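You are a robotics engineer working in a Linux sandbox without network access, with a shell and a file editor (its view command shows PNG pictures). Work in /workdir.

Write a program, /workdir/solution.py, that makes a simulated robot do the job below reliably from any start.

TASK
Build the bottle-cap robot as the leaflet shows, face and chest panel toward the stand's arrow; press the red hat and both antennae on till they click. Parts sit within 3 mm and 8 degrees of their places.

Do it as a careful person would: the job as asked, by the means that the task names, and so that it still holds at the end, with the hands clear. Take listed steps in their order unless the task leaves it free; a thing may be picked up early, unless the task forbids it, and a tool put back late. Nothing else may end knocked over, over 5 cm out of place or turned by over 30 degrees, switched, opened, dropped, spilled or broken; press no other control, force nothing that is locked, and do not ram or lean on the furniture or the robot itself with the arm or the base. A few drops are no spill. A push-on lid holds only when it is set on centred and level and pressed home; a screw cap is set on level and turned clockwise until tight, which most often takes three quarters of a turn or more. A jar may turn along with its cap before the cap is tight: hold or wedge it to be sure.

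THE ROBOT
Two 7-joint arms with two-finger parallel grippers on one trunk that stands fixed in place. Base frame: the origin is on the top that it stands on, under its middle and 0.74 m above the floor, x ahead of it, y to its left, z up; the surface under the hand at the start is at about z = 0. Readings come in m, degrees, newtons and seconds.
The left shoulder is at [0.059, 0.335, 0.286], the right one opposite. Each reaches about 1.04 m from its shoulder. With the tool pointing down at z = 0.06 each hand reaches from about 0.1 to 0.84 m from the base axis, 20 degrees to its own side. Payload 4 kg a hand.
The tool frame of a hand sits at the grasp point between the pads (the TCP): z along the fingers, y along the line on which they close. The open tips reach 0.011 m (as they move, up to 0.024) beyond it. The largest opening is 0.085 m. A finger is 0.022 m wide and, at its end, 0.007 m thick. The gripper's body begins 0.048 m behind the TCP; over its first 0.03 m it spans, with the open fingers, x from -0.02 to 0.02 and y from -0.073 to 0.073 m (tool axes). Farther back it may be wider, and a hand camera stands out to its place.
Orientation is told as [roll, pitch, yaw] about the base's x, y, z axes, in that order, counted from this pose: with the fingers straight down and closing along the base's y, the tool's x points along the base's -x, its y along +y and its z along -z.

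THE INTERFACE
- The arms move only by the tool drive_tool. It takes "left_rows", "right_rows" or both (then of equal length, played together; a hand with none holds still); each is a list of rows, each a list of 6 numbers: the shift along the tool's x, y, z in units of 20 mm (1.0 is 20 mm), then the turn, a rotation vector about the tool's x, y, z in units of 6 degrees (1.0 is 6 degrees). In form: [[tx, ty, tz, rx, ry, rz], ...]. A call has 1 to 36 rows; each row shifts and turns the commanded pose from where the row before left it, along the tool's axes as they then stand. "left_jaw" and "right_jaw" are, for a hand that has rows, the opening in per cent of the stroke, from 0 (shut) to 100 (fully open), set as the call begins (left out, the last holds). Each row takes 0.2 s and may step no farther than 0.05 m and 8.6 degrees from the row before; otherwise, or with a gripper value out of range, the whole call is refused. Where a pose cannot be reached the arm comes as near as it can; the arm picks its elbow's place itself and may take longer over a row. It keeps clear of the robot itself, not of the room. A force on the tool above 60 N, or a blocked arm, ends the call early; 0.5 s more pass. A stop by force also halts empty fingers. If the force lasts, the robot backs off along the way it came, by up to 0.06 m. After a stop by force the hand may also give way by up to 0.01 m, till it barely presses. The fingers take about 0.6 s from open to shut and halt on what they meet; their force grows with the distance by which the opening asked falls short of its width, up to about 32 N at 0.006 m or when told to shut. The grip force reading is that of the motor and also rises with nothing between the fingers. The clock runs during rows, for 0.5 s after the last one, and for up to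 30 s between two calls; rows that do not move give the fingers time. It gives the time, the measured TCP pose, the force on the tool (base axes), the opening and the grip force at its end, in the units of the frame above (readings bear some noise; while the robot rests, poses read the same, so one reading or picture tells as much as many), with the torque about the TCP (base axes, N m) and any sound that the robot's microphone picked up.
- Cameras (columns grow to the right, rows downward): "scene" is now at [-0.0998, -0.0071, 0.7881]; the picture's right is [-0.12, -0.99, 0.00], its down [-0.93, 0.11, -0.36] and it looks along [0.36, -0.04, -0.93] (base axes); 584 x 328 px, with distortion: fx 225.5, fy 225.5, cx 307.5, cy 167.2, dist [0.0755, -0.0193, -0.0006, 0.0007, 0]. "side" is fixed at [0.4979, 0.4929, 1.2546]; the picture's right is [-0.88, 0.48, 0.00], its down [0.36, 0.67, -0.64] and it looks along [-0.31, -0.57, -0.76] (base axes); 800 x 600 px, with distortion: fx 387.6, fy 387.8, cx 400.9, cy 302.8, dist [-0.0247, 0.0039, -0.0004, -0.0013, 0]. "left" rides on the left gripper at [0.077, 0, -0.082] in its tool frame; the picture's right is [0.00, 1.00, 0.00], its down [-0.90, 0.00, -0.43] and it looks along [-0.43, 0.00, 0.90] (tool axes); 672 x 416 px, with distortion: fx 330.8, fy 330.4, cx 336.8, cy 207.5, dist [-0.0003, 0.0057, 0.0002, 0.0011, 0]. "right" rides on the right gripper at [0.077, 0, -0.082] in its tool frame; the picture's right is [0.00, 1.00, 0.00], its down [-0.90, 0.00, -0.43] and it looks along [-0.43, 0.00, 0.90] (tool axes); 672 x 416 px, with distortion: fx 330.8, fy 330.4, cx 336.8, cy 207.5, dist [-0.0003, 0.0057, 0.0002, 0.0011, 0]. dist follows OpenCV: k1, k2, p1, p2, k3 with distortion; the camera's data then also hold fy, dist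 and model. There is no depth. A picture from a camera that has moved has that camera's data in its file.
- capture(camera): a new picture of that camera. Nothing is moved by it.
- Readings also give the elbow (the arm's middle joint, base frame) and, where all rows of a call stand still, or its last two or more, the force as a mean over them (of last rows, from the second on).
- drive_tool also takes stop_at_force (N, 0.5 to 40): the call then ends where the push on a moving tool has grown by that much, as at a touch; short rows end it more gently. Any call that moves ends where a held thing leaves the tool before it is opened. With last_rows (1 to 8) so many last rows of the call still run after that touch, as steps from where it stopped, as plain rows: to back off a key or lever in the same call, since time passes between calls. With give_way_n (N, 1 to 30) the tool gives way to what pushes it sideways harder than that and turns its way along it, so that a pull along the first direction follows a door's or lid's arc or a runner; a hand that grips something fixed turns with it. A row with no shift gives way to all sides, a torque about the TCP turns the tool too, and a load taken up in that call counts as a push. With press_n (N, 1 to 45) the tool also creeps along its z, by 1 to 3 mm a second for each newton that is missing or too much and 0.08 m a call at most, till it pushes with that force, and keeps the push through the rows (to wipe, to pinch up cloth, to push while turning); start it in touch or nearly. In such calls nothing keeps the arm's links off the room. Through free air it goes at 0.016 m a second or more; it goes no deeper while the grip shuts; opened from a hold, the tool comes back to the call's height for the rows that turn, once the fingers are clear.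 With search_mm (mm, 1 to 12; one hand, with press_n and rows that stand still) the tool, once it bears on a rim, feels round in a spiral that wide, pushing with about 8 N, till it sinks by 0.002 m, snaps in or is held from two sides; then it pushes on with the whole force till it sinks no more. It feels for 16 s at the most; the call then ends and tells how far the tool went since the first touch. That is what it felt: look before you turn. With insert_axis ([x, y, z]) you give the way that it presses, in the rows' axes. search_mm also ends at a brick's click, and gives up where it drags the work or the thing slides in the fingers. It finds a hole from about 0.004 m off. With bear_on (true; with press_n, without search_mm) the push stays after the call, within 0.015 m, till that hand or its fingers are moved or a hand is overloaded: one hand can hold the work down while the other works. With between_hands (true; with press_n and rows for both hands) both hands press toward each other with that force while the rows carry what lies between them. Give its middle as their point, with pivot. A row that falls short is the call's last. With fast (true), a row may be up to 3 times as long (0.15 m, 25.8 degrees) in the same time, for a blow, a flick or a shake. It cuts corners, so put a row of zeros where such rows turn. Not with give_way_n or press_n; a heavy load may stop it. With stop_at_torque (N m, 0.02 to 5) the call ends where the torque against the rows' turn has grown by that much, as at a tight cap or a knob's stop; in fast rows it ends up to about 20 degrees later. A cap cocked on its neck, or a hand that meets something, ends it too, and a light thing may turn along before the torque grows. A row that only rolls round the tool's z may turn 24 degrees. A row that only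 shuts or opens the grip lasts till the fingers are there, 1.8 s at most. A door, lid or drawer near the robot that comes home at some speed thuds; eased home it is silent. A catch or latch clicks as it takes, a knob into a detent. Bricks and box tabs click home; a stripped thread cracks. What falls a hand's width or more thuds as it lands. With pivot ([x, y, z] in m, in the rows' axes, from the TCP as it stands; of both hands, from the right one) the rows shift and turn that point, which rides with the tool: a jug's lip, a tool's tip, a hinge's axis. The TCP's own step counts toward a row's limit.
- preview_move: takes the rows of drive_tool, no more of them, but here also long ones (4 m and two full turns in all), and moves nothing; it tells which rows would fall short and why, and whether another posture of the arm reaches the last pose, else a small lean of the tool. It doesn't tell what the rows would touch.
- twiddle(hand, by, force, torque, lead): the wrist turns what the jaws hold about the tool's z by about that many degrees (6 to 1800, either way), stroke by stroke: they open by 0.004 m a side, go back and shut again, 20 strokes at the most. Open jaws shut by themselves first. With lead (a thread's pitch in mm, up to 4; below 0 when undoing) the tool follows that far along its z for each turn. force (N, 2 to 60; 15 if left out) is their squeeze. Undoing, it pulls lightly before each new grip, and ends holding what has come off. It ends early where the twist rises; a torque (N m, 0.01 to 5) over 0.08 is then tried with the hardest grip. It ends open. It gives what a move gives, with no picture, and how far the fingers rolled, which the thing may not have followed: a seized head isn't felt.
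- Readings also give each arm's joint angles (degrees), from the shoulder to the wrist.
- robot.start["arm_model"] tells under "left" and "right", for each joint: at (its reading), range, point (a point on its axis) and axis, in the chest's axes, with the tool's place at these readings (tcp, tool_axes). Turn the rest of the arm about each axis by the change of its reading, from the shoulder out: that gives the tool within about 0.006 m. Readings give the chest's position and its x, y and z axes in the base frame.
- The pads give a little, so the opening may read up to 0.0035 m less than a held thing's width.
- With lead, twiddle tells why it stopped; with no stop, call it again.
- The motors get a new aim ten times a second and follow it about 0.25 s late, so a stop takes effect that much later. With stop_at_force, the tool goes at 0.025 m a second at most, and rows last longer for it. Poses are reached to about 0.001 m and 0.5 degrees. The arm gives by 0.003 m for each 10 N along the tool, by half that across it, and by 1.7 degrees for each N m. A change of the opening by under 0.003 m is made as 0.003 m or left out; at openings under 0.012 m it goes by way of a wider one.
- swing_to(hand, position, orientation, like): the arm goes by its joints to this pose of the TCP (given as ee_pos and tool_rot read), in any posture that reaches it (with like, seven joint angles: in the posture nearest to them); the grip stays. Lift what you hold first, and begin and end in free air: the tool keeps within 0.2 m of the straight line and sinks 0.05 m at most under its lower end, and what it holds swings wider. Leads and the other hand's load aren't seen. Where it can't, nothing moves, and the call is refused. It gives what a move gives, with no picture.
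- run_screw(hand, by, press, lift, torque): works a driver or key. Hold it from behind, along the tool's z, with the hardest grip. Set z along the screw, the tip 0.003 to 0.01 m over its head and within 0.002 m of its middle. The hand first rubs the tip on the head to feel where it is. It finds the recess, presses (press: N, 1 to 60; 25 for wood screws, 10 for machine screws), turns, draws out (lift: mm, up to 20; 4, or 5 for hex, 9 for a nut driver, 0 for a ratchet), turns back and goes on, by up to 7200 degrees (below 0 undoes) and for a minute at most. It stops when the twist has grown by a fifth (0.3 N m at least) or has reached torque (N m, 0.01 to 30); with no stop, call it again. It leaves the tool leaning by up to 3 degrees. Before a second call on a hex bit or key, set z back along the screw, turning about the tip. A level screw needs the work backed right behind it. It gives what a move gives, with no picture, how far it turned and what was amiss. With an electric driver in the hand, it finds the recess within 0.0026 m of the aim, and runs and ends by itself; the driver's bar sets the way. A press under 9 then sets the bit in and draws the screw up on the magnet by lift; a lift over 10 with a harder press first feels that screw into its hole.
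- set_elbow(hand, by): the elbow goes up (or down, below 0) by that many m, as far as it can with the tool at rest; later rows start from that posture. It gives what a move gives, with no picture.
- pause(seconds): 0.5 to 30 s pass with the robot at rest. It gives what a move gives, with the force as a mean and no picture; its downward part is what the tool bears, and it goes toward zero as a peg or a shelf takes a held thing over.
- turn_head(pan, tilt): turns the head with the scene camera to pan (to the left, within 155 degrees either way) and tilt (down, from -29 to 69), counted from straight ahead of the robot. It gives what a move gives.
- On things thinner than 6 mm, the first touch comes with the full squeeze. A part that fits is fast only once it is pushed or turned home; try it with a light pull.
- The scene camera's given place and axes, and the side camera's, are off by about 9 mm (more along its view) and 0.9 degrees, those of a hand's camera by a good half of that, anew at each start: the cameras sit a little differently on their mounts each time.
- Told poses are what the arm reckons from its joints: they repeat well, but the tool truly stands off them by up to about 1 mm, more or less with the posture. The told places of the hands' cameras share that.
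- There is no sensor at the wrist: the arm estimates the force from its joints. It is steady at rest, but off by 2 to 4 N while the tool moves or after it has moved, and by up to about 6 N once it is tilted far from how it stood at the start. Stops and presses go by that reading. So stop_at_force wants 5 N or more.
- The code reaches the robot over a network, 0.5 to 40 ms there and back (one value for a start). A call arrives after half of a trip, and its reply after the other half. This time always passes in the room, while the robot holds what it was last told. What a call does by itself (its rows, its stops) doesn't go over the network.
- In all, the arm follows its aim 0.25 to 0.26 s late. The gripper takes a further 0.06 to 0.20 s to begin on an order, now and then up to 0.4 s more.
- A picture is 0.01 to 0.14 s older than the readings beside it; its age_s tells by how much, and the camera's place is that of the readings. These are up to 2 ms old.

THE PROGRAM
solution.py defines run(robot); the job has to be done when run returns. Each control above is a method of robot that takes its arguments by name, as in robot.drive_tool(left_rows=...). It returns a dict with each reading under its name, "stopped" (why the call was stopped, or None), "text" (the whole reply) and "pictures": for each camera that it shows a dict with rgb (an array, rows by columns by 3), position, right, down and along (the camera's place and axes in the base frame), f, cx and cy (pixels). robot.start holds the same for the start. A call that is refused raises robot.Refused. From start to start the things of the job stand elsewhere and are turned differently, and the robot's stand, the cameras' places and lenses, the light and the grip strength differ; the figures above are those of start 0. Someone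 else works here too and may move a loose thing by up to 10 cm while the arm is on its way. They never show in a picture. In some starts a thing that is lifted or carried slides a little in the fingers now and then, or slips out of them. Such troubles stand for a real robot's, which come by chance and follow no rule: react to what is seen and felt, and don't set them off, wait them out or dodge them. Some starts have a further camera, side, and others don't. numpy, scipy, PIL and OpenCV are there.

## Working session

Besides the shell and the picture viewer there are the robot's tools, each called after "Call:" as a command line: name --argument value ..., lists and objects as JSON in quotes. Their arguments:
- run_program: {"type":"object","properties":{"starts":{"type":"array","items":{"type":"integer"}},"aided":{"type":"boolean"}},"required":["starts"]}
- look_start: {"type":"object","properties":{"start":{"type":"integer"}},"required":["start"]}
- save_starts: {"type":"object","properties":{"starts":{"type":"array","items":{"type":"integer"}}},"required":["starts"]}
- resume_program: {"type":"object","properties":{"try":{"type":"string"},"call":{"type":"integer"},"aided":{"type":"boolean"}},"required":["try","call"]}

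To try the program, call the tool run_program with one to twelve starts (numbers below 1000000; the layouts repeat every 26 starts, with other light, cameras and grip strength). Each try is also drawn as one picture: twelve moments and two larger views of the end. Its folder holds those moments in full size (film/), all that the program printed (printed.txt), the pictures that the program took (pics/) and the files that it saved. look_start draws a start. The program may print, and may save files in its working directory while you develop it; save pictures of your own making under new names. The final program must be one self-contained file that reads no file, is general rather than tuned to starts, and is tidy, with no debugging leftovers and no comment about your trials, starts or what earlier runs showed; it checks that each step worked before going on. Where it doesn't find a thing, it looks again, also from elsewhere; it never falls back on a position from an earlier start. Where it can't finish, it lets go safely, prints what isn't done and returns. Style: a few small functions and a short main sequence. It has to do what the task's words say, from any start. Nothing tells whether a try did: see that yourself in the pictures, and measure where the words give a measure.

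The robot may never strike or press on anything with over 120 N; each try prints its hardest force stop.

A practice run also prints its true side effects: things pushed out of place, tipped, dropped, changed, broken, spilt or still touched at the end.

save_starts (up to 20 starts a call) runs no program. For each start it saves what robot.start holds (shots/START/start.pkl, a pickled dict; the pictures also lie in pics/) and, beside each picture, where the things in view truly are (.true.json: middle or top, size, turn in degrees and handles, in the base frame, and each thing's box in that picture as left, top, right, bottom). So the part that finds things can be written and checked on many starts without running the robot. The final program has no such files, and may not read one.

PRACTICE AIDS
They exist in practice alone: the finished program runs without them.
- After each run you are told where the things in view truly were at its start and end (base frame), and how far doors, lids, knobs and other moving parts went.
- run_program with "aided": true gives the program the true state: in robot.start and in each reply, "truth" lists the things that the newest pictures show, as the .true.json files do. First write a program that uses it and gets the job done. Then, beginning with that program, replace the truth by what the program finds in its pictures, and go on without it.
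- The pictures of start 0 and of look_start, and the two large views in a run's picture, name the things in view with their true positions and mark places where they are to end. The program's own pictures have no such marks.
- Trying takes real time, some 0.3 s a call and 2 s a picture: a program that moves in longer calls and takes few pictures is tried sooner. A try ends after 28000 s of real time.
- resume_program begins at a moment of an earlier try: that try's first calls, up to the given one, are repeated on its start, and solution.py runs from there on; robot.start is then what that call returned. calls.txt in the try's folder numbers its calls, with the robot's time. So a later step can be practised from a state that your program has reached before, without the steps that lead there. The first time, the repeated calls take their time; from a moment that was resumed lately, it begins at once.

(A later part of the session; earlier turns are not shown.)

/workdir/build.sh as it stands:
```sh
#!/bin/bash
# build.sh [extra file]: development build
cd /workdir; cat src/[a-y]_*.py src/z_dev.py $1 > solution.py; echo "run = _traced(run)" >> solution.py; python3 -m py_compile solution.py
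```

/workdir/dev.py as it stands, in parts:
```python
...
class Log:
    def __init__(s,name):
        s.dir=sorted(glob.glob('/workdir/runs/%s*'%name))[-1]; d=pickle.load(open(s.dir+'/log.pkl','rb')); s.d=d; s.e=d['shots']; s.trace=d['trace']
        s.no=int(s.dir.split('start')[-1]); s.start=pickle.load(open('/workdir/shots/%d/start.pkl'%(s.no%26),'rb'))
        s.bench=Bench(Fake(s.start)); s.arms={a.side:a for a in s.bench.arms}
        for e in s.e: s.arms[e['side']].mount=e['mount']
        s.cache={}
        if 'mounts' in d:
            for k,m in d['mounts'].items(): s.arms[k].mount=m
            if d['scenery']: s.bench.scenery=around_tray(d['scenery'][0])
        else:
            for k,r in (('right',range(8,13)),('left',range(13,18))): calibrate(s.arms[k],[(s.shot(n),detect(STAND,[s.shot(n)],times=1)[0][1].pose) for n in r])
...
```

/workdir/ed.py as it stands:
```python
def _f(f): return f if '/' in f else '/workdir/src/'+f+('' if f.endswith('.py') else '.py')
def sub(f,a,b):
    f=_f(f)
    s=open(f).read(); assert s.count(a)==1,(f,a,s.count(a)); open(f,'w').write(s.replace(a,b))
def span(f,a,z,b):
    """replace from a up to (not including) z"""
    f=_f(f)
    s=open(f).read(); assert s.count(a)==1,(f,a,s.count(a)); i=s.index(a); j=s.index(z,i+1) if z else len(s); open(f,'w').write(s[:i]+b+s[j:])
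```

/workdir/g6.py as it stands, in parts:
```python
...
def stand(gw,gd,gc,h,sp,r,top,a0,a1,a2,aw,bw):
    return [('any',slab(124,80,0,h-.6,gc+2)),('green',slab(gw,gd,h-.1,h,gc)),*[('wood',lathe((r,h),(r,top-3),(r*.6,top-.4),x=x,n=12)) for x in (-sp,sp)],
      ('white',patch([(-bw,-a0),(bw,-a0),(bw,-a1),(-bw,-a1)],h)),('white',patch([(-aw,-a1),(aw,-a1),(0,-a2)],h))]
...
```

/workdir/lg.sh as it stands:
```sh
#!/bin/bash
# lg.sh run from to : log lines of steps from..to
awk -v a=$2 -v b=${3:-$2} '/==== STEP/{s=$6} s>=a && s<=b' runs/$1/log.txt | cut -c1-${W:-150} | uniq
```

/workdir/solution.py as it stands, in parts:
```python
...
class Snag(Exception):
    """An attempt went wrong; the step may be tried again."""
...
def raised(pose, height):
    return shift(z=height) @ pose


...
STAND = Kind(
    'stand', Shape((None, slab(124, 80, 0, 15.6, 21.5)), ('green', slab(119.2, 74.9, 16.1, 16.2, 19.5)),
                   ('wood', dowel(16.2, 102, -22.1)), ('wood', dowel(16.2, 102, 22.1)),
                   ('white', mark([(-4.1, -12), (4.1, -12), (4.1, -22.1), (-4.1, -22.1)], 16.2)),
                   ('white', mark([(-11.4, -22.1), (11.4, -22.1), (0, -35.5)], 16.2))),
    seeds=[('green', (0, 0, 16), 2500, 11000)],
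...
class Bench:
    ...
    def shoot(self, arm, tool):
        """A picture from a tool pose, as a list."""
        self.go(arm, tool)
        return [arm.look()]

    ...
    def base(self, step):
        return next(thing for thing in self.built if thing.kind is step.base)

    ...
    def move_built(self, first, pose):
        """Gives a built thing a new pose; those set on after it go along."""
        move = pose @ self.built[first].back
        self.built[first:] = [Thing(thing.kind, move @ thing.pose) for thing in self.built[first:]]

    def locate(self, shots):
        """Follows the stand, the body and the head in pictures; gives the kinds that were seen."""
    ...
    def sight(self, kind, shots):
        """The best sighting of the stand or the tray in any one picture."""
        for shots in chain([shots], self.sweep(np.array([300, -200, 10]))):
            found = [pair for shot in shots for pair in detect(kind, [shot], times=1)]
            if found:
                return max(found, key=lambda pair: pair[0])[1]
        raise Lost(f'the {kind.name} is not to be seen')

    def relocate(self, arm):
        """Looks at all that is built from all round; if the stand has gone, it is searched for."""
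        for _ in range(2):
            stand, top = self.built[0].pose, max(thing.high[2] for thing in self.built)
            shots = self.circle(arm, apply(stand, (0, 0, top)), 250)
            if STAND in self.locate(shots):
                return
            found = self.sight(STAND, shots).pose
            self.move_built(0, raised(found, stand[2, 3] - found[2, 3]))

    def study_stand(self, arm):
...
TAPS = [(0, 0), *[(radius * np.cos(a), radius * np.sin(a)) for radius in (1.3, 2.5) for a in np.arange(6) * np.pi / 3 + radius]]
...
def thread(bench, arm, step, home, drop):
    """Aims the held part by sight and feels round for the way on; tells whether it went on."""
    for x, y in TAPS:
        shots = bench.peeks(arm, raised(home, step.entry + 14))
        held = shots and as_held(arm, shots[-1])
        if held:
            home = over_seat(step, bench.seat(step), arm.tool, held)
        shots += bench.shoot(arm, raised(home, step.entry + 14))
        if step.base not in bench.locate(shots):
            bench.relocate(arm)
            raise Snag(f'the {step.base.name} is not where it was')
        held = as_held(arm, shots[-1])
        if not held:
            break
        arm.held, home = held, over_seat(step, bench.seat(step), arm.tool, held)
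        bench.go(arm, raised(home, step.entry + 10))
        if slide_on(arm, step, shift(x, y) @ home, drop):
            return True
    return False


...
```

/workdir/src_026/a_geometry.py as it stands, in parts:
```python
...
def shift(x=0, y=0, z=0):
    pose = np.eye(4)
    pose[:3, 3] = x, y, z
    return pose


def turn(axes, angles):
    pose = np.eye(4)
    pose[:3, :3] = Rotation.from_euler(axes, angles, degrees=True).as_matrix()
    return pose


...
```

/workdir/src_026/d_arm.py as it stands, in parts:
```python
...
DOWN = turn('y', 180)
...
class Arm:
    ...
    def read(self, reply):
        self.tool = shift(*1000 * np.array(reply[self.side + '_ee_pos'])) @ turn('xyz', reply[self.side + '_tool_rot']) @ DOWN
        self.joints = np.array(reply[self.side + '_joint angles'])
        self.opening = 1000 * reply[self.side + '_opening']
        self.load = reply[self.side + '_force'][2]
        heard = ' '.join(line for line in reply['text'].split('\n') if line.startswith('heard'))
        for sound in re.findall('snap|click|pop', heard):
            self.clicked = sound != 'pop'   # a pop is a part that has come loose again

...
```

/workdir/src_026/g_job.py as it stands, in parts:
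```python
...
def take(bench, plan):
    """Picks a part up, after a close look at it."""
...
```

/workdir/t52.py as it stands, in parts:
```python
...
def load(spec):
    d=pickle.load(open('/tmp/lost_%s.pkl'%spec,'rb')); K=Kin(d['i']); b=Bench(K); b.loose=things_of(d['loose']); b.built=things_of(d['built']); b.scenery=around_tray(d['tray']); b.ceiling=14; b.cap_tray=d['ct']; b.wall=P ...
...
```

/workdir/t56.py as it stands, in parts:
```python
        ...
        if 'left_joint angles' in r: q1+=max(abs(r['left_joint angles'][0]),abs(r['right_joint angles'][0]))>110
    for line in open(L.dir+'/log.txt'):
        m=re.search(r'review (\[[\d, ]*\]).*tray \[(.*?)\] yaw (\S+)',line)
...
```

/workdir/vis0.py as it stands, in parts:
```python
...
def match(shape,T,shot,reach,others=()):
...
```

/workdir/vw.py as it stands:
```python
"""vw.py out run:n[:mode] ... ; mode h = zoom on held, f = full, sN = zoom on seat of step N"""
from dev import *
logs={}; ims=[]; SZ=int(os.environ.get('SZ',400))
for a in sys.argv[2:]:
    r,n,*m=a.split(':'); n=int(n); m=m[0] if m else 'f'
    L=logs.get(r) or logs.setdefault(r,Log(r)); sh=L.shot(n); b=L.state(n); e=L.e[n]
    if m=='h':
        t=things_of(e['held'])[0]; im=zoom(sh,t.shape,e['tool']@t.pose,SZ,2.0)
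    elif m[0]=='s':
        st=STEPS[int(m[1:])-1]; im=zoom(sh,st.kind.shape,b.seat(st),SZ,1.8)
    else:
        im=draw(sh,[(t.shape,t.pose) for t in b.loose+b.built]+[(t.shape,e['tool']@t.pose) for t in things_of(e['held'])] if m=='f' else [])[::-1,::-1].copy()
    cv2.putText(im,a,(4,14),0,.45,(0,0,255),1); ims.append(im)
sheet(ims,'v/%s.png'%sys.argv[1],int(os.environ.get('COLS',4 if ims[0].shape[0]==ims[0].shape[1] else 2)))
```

```bash
cd /workdir; W=170 ./lg.sh 026_start69 13 13 | grep -v 'push short' | sed -n '8,60p'; echo; W=130 ./lg.sh 026_start68 14 14 | grep -v '^       ' | grep -v 'the force on the tool changed' | sed -n '14,60p'
```

```text
[579 906s #128] review [125, 126, 127] antenna missing [] tray [ 283.8 -464.1    3.2] yaw -89.4
       antenna [ 199.6 -560.8   11.5] yaw 88.3 tilt 88.4 sup 0.81/253
       antenna [ 129.1 -411.     7.2] yaw -69.0 tilt 88.1 sup 0.89/103
[583 912s #128] taken, opening 41.3
[583 912s #128] LAY DOWN
[587 927s #128] TAKE antenna right cost 6.1 [ 303.5 -495.8   12.1] yaw -89.9 tilt 90.1 tilt 0/90 w 11.6 open 25.6
[597 950s #131] review [128, 129, 130] antenna missing [] tray [ 283.5 -464.     2.8] yaw -89.3
       antenna [ 129.1 -411.     7.2] yaw -69.0 tilt 88.1 sup 0.00/0
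       antenna [ 303.3 -494.4   11.8] yaw -88.9 tilt 91.0 sup 0.84/266
[601 955s #131] taken, opening 11.9
[609 968s #133] held moved [-0.4 -0.7 -0.3] [0.3 2.7 0.2] 0.72/54
[612 970s #134] locate [131, 132, 133] []
       stand [ 296.  -188.    -1.9] yaw 76.9 tilt 0.0 0.00/0 0.00/0 0.00/0
       body [ 297.2 -189.2   80.4] yaw 76.0 tilt 0.8 0.00/0 0.00/0 0.04/32
       head [ 296.8 -188.6  157.4] yaw 76.1 tilt 0.2 0.17/68 0.21/93 0.14/159
[623 997s #137] locate [134, 135, 136] ['stand', 'body', 'head']
       stand [ 295.7 -187.    -3.2] yaw 76.7 tilt 0.0 0.85/66 0.83/88 0.79/87
       body [ 296.2 -187.9   78.3] yaw 76.7 tilt 0.7 0.69/66 0.39/109 0.39/79
       head [ 296.3 -187.8  155.3] yaw 76.7 tilt 0.1 0.70/111 0.78/113 0.70/114
[623 997s #137] SNAG the head is not where it was
[630 1008s #139] held moved [-0.4 -0.7 -0.3] [0.5 2.5 0.1] 0.75/55
[633 1011s #140] locate [137, 138, 139] []
       stand [ 295.7 -187.    -3.2] yaw 76.7 tilt 0.0 0.00/0 0.00/0 0.00/0
       body [ 296.2 -187.9   78.3] yaw 76.7 tilt 0.7 0.00/0 0.00/0 0.36/31
       head [ 296.3 -187.8  155.3] yaw 76.7 tilt 0.1 0.25/71 0.42/93 0.22/159
[644 1037s #143] locate [140, 141, 142] ['stand', 'body', 'head']
       stand [ 295.4 -187.1   -4. ] yaw 76.8 tilt 0.0 0.84/67 0.84/88 0.77/88
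       body [ 296.  -187.8   77. ] yaw 76.8 tilt 0.6 0.69/67 0.36/111 0.37/80
       head [ 296.1 -187.8  154.8] yaw 76.6 tilt 0.1 0.70/111 0.77/114 0.67/115
[644 1037s #143] SNAG the head is not where it was
[651 1049s #145] held moved [-0.1 -0.6 -0. ] [ 0.   1.9 -0.7] 0.67/55
[654 1052s #146] locate [143, 144, 145] []
       stand [ 295.4 -187.1   -4. ] yaw 76.8 tilt 0.0 0.00/0 0.00/0 0.00/0
       body [ 296.  -187.8   77. ] yaw 76.8 tilt 0.6 0.00/0 0.00/0 0.19/21
       head [ 296.1 -187.8  154.8] yaw 76.6 tilt 0.1 0.13/70 0.31/91 0.14/158
[665 1078s #149] locate [146, 147, 148] ['stand', 'body', 'head']
       stand [ 295.5 -186.9   -3.7] yaw 76.7 tilt 0.0 0.84/67 0.82/89 0.78/88
       body [ 296.  -187.6   76.8] yaw 76.7 tilt 0.5 0.71/67 0.37/112 0.38/81
       head [ 296.2 -187.7  154.9] yaw 76.5 tilt 0.1 0.71/109 0.77/114 0.68/115
[665 1078s #149] SNAG the head is not where it was
[672 1090s #151] held moved [ 1.9 -1.2  0.2] [0.2 4.4 1.6] 0.66/53
[675 1092s #152] locate [149, 150, 151] []
       stand [ 295.5 -186.9   -3.7] yaw 76.7 tilt 0.0 0.00/0 0.00/0 0.00/0
       body [ 296.  -187.6   76.8] yaw 76.7 tilt 0.5 0.00/0 0.00/0 0.00/0
       head [ 296.2 -187.7  154.9] yaw 76.5 tilt 0.1 0.21/68 0.40/93 0.19/165
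[676 1094s #152]     drive_tool ['heard: thud'] stopped in row 2 (right hand): the held thing left the tool; the commanded pose is now the measured one
[676 1094s #152] SNAG the antenna slipped out of the fingers
[683 1100s #154] locate [152, 153] []
       stand [ 295.5 -186.9   -3.7] yaw 76.7 tilt 0.0 0.00/0 0.00/0
       body [ 296.  -187.6   76.8] yaw 76.7 tilt 0.5 0.00/0 0.00/0
       head [ 296.2 -187.7  154.9] yaw 76.5 tilt 0.1 0.15/68 0.00/0
[683 1100s #154] in place False [152, 153] [-0.2 -0.6  0.3] [-0.  -0.  -0.1] 0.04/85 0.00/0
[687 1106s #155] locate [152, 153, 154] ['stand', 'head']

[664 1042s #141] TAKE antenna left cost 6.7 [ 317.7 -174.4   10.9] yaw 175.9 tilt 90.0 tilt 45/45 w 11.6 open 25.6
[676 1065s #144] review [141, 142, 143] antenna missing [] tray [ 287.7 -274.7    2. ] yaw -94.0
[678 1067s #144]   push short 0.9 [ 0.7  0.4 -0.4] z 32.1 load 1.0 open 25.3
[680 1069s #144] taken, opening 11.5
[682 1077s #144]     swing_to ['heard: thud'] stopped (left hand): the held thing left the tool; the commanded pose is now the mea
[682 1077s #144] SNAG the antenna slipped out of the fingers
[693 1096s #147] review [144, 145, 146] None missing [] tray [ 292.8 -275.5   -0.4] yaw -92.7
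[693 1096s #147] TAKE antenna right cost 8.6 [274.9 -47.3   3.9] yaw -50.1 tilt 90.3 tilt 30/60 w 11.6 open 25.6
[703 1118s #150] review [147, 148, 149] antenna missing [] tray [ 292.7 -275.3    0.7] yaw -92.8
[705 1121s #150]   push short 0.6 [ 0.5 -0.1  0.4] z 30.3 load 1.6 open 25.9
[707 1123s #150] taken, opening 11.2
[714 1142s #152] held moved [0.5 0.4 0.4] [-1.   1.9  1.6] 0.90/63
[717 1145s #153] locate [150, 151, 152] ['body', 'head']
[717 1145s #153] held moved [0.5 0.5 0.4] [-1.1  1.7  1.6] 0.89/63
[720 1148s #153]   push short 4.6 [0.6 0.1 4.6] z 234.9 load 12.8 open 11.2
[727 1155s #155] held moved [-0.2  1.  -0. ] [-2.1  0.3  3.6] 0.90/65
[730 1158s #156] locate [153, 154, 155] ['body', 'head']
[730 1158s #156] held moved [-0.2  1.  -0. ] [-2.1  0.2  3.6] 0.90/65
[733 1161s #156]   push short 4.8 [0.1 0.6 4.8] z 234.8 load 12.3 open 11.2
[740 1168s #158] held moved [-0.1  0.4  0. ] [-1.1  0.1  1.5] 0.90/68
[743 1170s #159] locate [156, 157, 158] ['head']
[743 1170s #159] held moved [-0.1  0.5  0. ] [-0.9 -0.1  1.6] 0.88/68
[746 1174s #159]   push short 4.4 [-0.4 -0.   4.4] z 234.4 load 12.2 open 10.9
[753 1180s #161] held moved [-0.2  0.6 -0.1] [-1.6  0.3  2. ] 0.88/70
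[756 1182s #162] locate [159, 160, 161] ['head']
[756 1182s #162] held moved [-0.2  0.6 -0. ] [-1.8  0.3  1.9] 0.87/70
[759 1186s #162]   push short 4.9 [-1.2  0.1  4.8] z 234.3 load 14.9 open 10.9
[766 1192s #164] held moved [-0.1  0.1  0. ] [-0.5 -0.   0.2] 0.88/68
[769 1194s #165] locate [162, 163, 164] ['head']
[769 1194s #165] held moved [-0.1  0.1  0. ] [-0.4  0.   0.2] 0.87/68
[772 1198s #165]   push short 5.2 [-2.1 -0.   4.8] z 234.2 load 13.1 open 10.9
[779 1204s #167] held moved [-0.  -0.   0.1] [-0.1 -0.1 -0. ] 0.87/68
[782 1206s #168] locate [165, 166, 167] ['head']
[782 1206s #168] held moved [-0.  -0.   0.1] [ 0.1 -0.2  0. ] 0.87/68
[785 1210s #168]   push short 4.7 [-1.4 -0.4  4.5] z 234.1 load 12.4 open 10.9
[792 1216s #170] held moved [-0.1  0.   0.1] [-0.1 -0.2 -0.1] 0.87/68
[795 1218s #171] locate [168, 169, 170] ['head']
[795 1218s #171] held moved [-0.  -0.   0.1] [ 0.2 -0.2  0. ] 0.87/68
[798 1222s #171]   push short 5.2 [-1.1 -0.6  5.1] z 234.7 load 13.3 open 10.9
[805 1228s #173] held moved [-0.1  0.1  0. ] [-0.2 -0.1  0.3] 0.86/68
[808 1230s #174] locate [171, 172, 173] ['head']
[808 1230s #174] held moved [-0.1  0.1  0. ] [-0.3 -0.1  0.3] 0.87/68
[811 1234s #174]   push short 5.1 [-1.2 -1.2  4.8] z 234.5 load 10.6 open 10.9
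[818 1240s #176] held moved [-0.  -0.   0.1] [ 0.2 -0.2 -0.1] 0.85/68
[821 1242s #177] locate [174, 175, 176] ['head']
[821 1242s #177] held moved [-0.  -0.   0.1] [-0.  -0.2 -0.2] 0.87/68
[824 1246s #177]   push short 5.3 [-1.6 -1.1  5. ] z 234.6 load 12.0 open 10.9
```

```bash
cd /workdir; OMP_NUM_THREADS=1 python vw.py a 026_start69:131 026_start69:133 026_start69:138 026_start69:139; OMP_NUM_THREADS=1 SZ=330 python vw.py b 026_start68:149 026_start68:152:h 026_start68:155:h 026_start68:164:h 026_start68:152:s14 2>&1 | tail -1;  OMP_NUM_THREADS=1 SZ=330 python vw.py b 026_start68:150:h 026_start68:152:h 026_start68:155:h 026_start68:164:h 026_start68:150:s14 026_start68:151:s14 026_start68:152:s14 026_start68:164:s14
```

```text
ValueError: all the input array dimensions except for the concatenation axis must match exactly, but along dimension 0, the array at index 0 has size 416 and the array at index 1 has size 330
```

View /workdir/v/a.png

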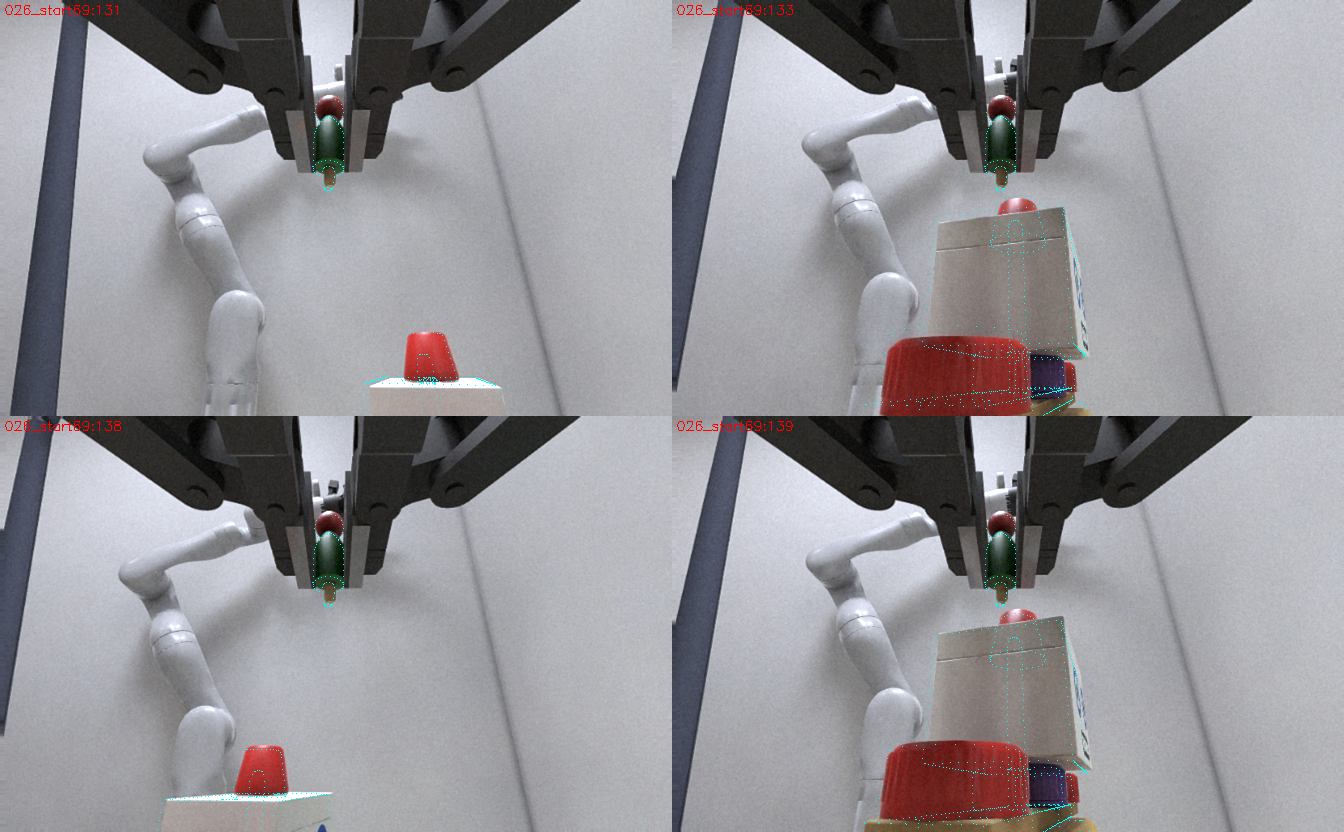

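View /workdir/v/b.png

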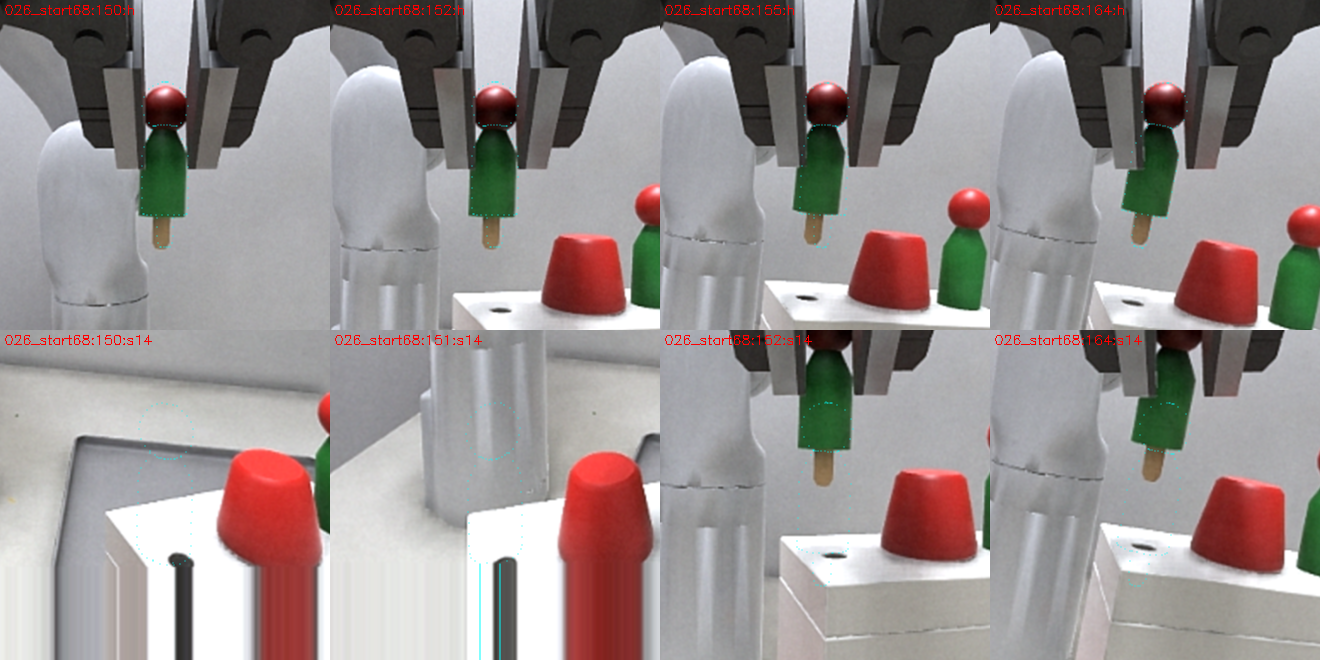

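```bash
cd /workdir; cat > t61.py <<'E'
from dev import *
import re,collections
rows=[]
for d in sorted(glob.glob('runs/02[1-6]_*')):
    if not os.path.exists(d+'/log.pkl') or '023' in d: continue
    D=pickle.load(open(d+'/log.pkl','rb')); lines=open(d+'/log.txt').read().split('\n'); cur=None
    for l in lines:
        m=re.match(r'\[(\d+) (\d+)s #(\d+)\] (.*)',l)
        if not m: continue
        call,t,n,txt=int(m[1]),int(m[2]),int(m[3]),m[4]
        if txt.startswith('TAKE'): take=txt; 
        if txt.startswith('taken'):
            r=D['trace'][call-2][2]; side='left' if ' left ' in take else 'right'
            cur=dict(run=d[5:],kind=take[5:take.index(' '+side)],take=take,open=float(txt.split()[-1]),t=t,call=call,slip=None,n=n,lay=False,force=r.get(side+'_grasp_force'),side=side); rows.append(cur)
            th=[x for x in D['shots'][n-1]['loose']]; cur['tool']=shift(*1000*np.array(r[side+'_ee_pos']))@turn('xyz',r[side+'_tool_rot'])@DOWN
        if cur and txt.startswith('LAY'): cur['lay']=True
        if cur and 'slipped' in txt and cur['slip'] is None: cur['slip']=(call-cur['call'],t-cur['t'],D['trace'][call-1][0])
pickle.dump(rows,open('/tmp/rows.pkl','wb'))
c=collections.Counter((r['kind'],r['slip'] is not None) for r in rows); print(sorted(c.items()))
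for r in rows:
    if r['slip']: print(r['run'],r['kind'],r['take'].split('] ')[1],'op',r['open'],'F',r['force'],'z %.1f'%r['tool'][2,3],'lay' if r['lay'] else '',r['slip'])
c=collections.Counter()
for r in rows:
    if r['kind']=='antenna': m=re.search(r'tilt (\d+)/(\d+) w (\S+)',r['take']); c[(round(int(m[1])/15)*15,round(int(m[2])/15)*15,m[3],r['slip'] is not None)]+=1
print(sorted(c.items()))
E
OMP_NUM_THREADS=1 python t61.py
```

```text
[(('antenna', False), 125), (('antenna', True), 9), (('arm', False), 96), (('arm', True), 1), (('blue leg piece', False), 80), (('body', False), 40), (('hat', False), 39), (('hat', True), 1), (('head', False), 40), (('neck cap', False), 40), (('orange leg piece', False), 80), (('wide cap', False), 80)]
022_start35 antenna yaw -85.7 tilt 88.8 tilt 29/60 w 11.6 open 25.6 op 11.2 F 27.6 z 29.8  (21, 28, 'drive_tool')
025_start55 antenna yaw -150.6 tilt 88.6 tilt 16/15 w 11.6 open 25.6 op 11.5 F 38.9 z 34.0 lay (3, 6, 'swing_to')
025_start57 antenna yaw 51.9 tilt 89.3 tilt 44/45 w 11.6 open 15.6 op 11.5 F 24.9 z 33.3 lay (3, 15, 'swing_to')
025_start57 antenna yaw -179.8 tilt 90.2 tilt 45/45 w 11.6 open 25.6 op 10.5 F 24.7 z 32.8  (13, 22, 'drive_tool')
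026_start67 antenna yaw -91.3 tilt 90.1 tilt 30/60 w 11.6 open 25.6 op 11.6 F 41.8 z 33.9  (2, 5, 'swing_to')
026_start67 antenna yaw 55.9 tilt 91.5 tilt 47/45 w 11.6 open 25.6 op 11.6 F 42.2 z 31.3  (2, 6, 'swing_to')
026_start68 antenna yaw 175.9 tilt 90.0 tilt 45/45 w 11.6 open 25.6 op 11.5 F 21.5 z 32.1  (2, 8, 'swing_to')
026_start68 antenna yaw 87.3 tilt 89.8 tilt 45/45 w 11.6 open 25.6 op 11.2 F 21.6 z 32.7  (2, 10, 'swing_to')
026_start69 antenna yaw -89.9 tilt 90.1 tilt 0/90 w 11.6 open 25.6 op 11.9 F 30.0 z 31.1  (75, 139, 'drive_tool')
026_start70 arm yaw 12.1 tilt 0.1 tilt 15/15 w 28.0 open 42.0 op 27.2 F 24.2 z 82.6  (36, 44, 'drive_tool')
026_start70 hat yaw -7.9 tilt 0.1 tilt 0/0 w 20.5 open 34.5 op 19.6 F 23.6 z 32.5  (60, 74, 'drive_tool')
[((0, 0, '11.6', False), 3), ((0, 0, '41.6', False), 10), ((0, 90, '11.6', False), 10), ((0, 90, '11.6', True), 1), ((15, 0, '41.6', False), 4), ((15, 15, '11.6', False), 19), ((15, 15, '11.6', True), 1), ((15, 75, '11.6', False), 15), ((30, 0, '41.6', False), 2), ((30, 15, '11.6', False), 1), ((30, 30, '11.6', False), 7), ((30, 45, '11.6', False), 1), ((30, 60, '11.6', False), 16), ((30, 60, '11.6', True), 2), ((45, 45, '11.6', False), 37), ((45, 45, '11.6', True), 5)]
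```

```bash
cd /workdir; cat > e6.py <<'E'
from ed import *
sub('e_bench','''        """Looks at all that is built from all round; if the stand has gone, it is searched for."""''',
'''        """Looks at all that is built from all round and gives the kinds seen; a stand that has gone is searched for."""''')
sub('e_bench','''            if STAND in self.locate(shots):
                return
            found = self.sight(STAND, shots).pose
            self.move_built(0, raised(found, stand[2, 3] - found[2, 3]))
''','''            seen = self.locate(shots)
            if STAND in seen:
                break
            found = self.sight(STAND, shots).pose
            self.move_built(0, raised(found, stand[2, 3] - found[2, 3]))
        return seen
''')
sub('g_job','''    for x, y in TAPS:
''','''    checked = False
    for x, y in TAPS:
''')
sub('g_job','''        if step.base not in bench.locate(shots):
            bench.relocate(arm)
            raise Snag(f'the {step.base.name} is not where it was')
''','''        if step.base not in bench.locate(shots) and not checked:
            seat = bench.seat(step)
            checked = step.base in bench.relocate(arm) and norm((bench.seat(step) - seat)[:3, 3]) < 4
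            if not checked:
                raise Snag(f'the {step.base.name} is not where it was')
            shots = bench.shoot(arm, raised(home, step.entry + 14))
''')
E
python e6.py; ./build.sh; rm -rf src_027; cp -r src src_027; python -c "import ast;ast.parse(open('solution.py').read())"
```

```text
(no output)
```

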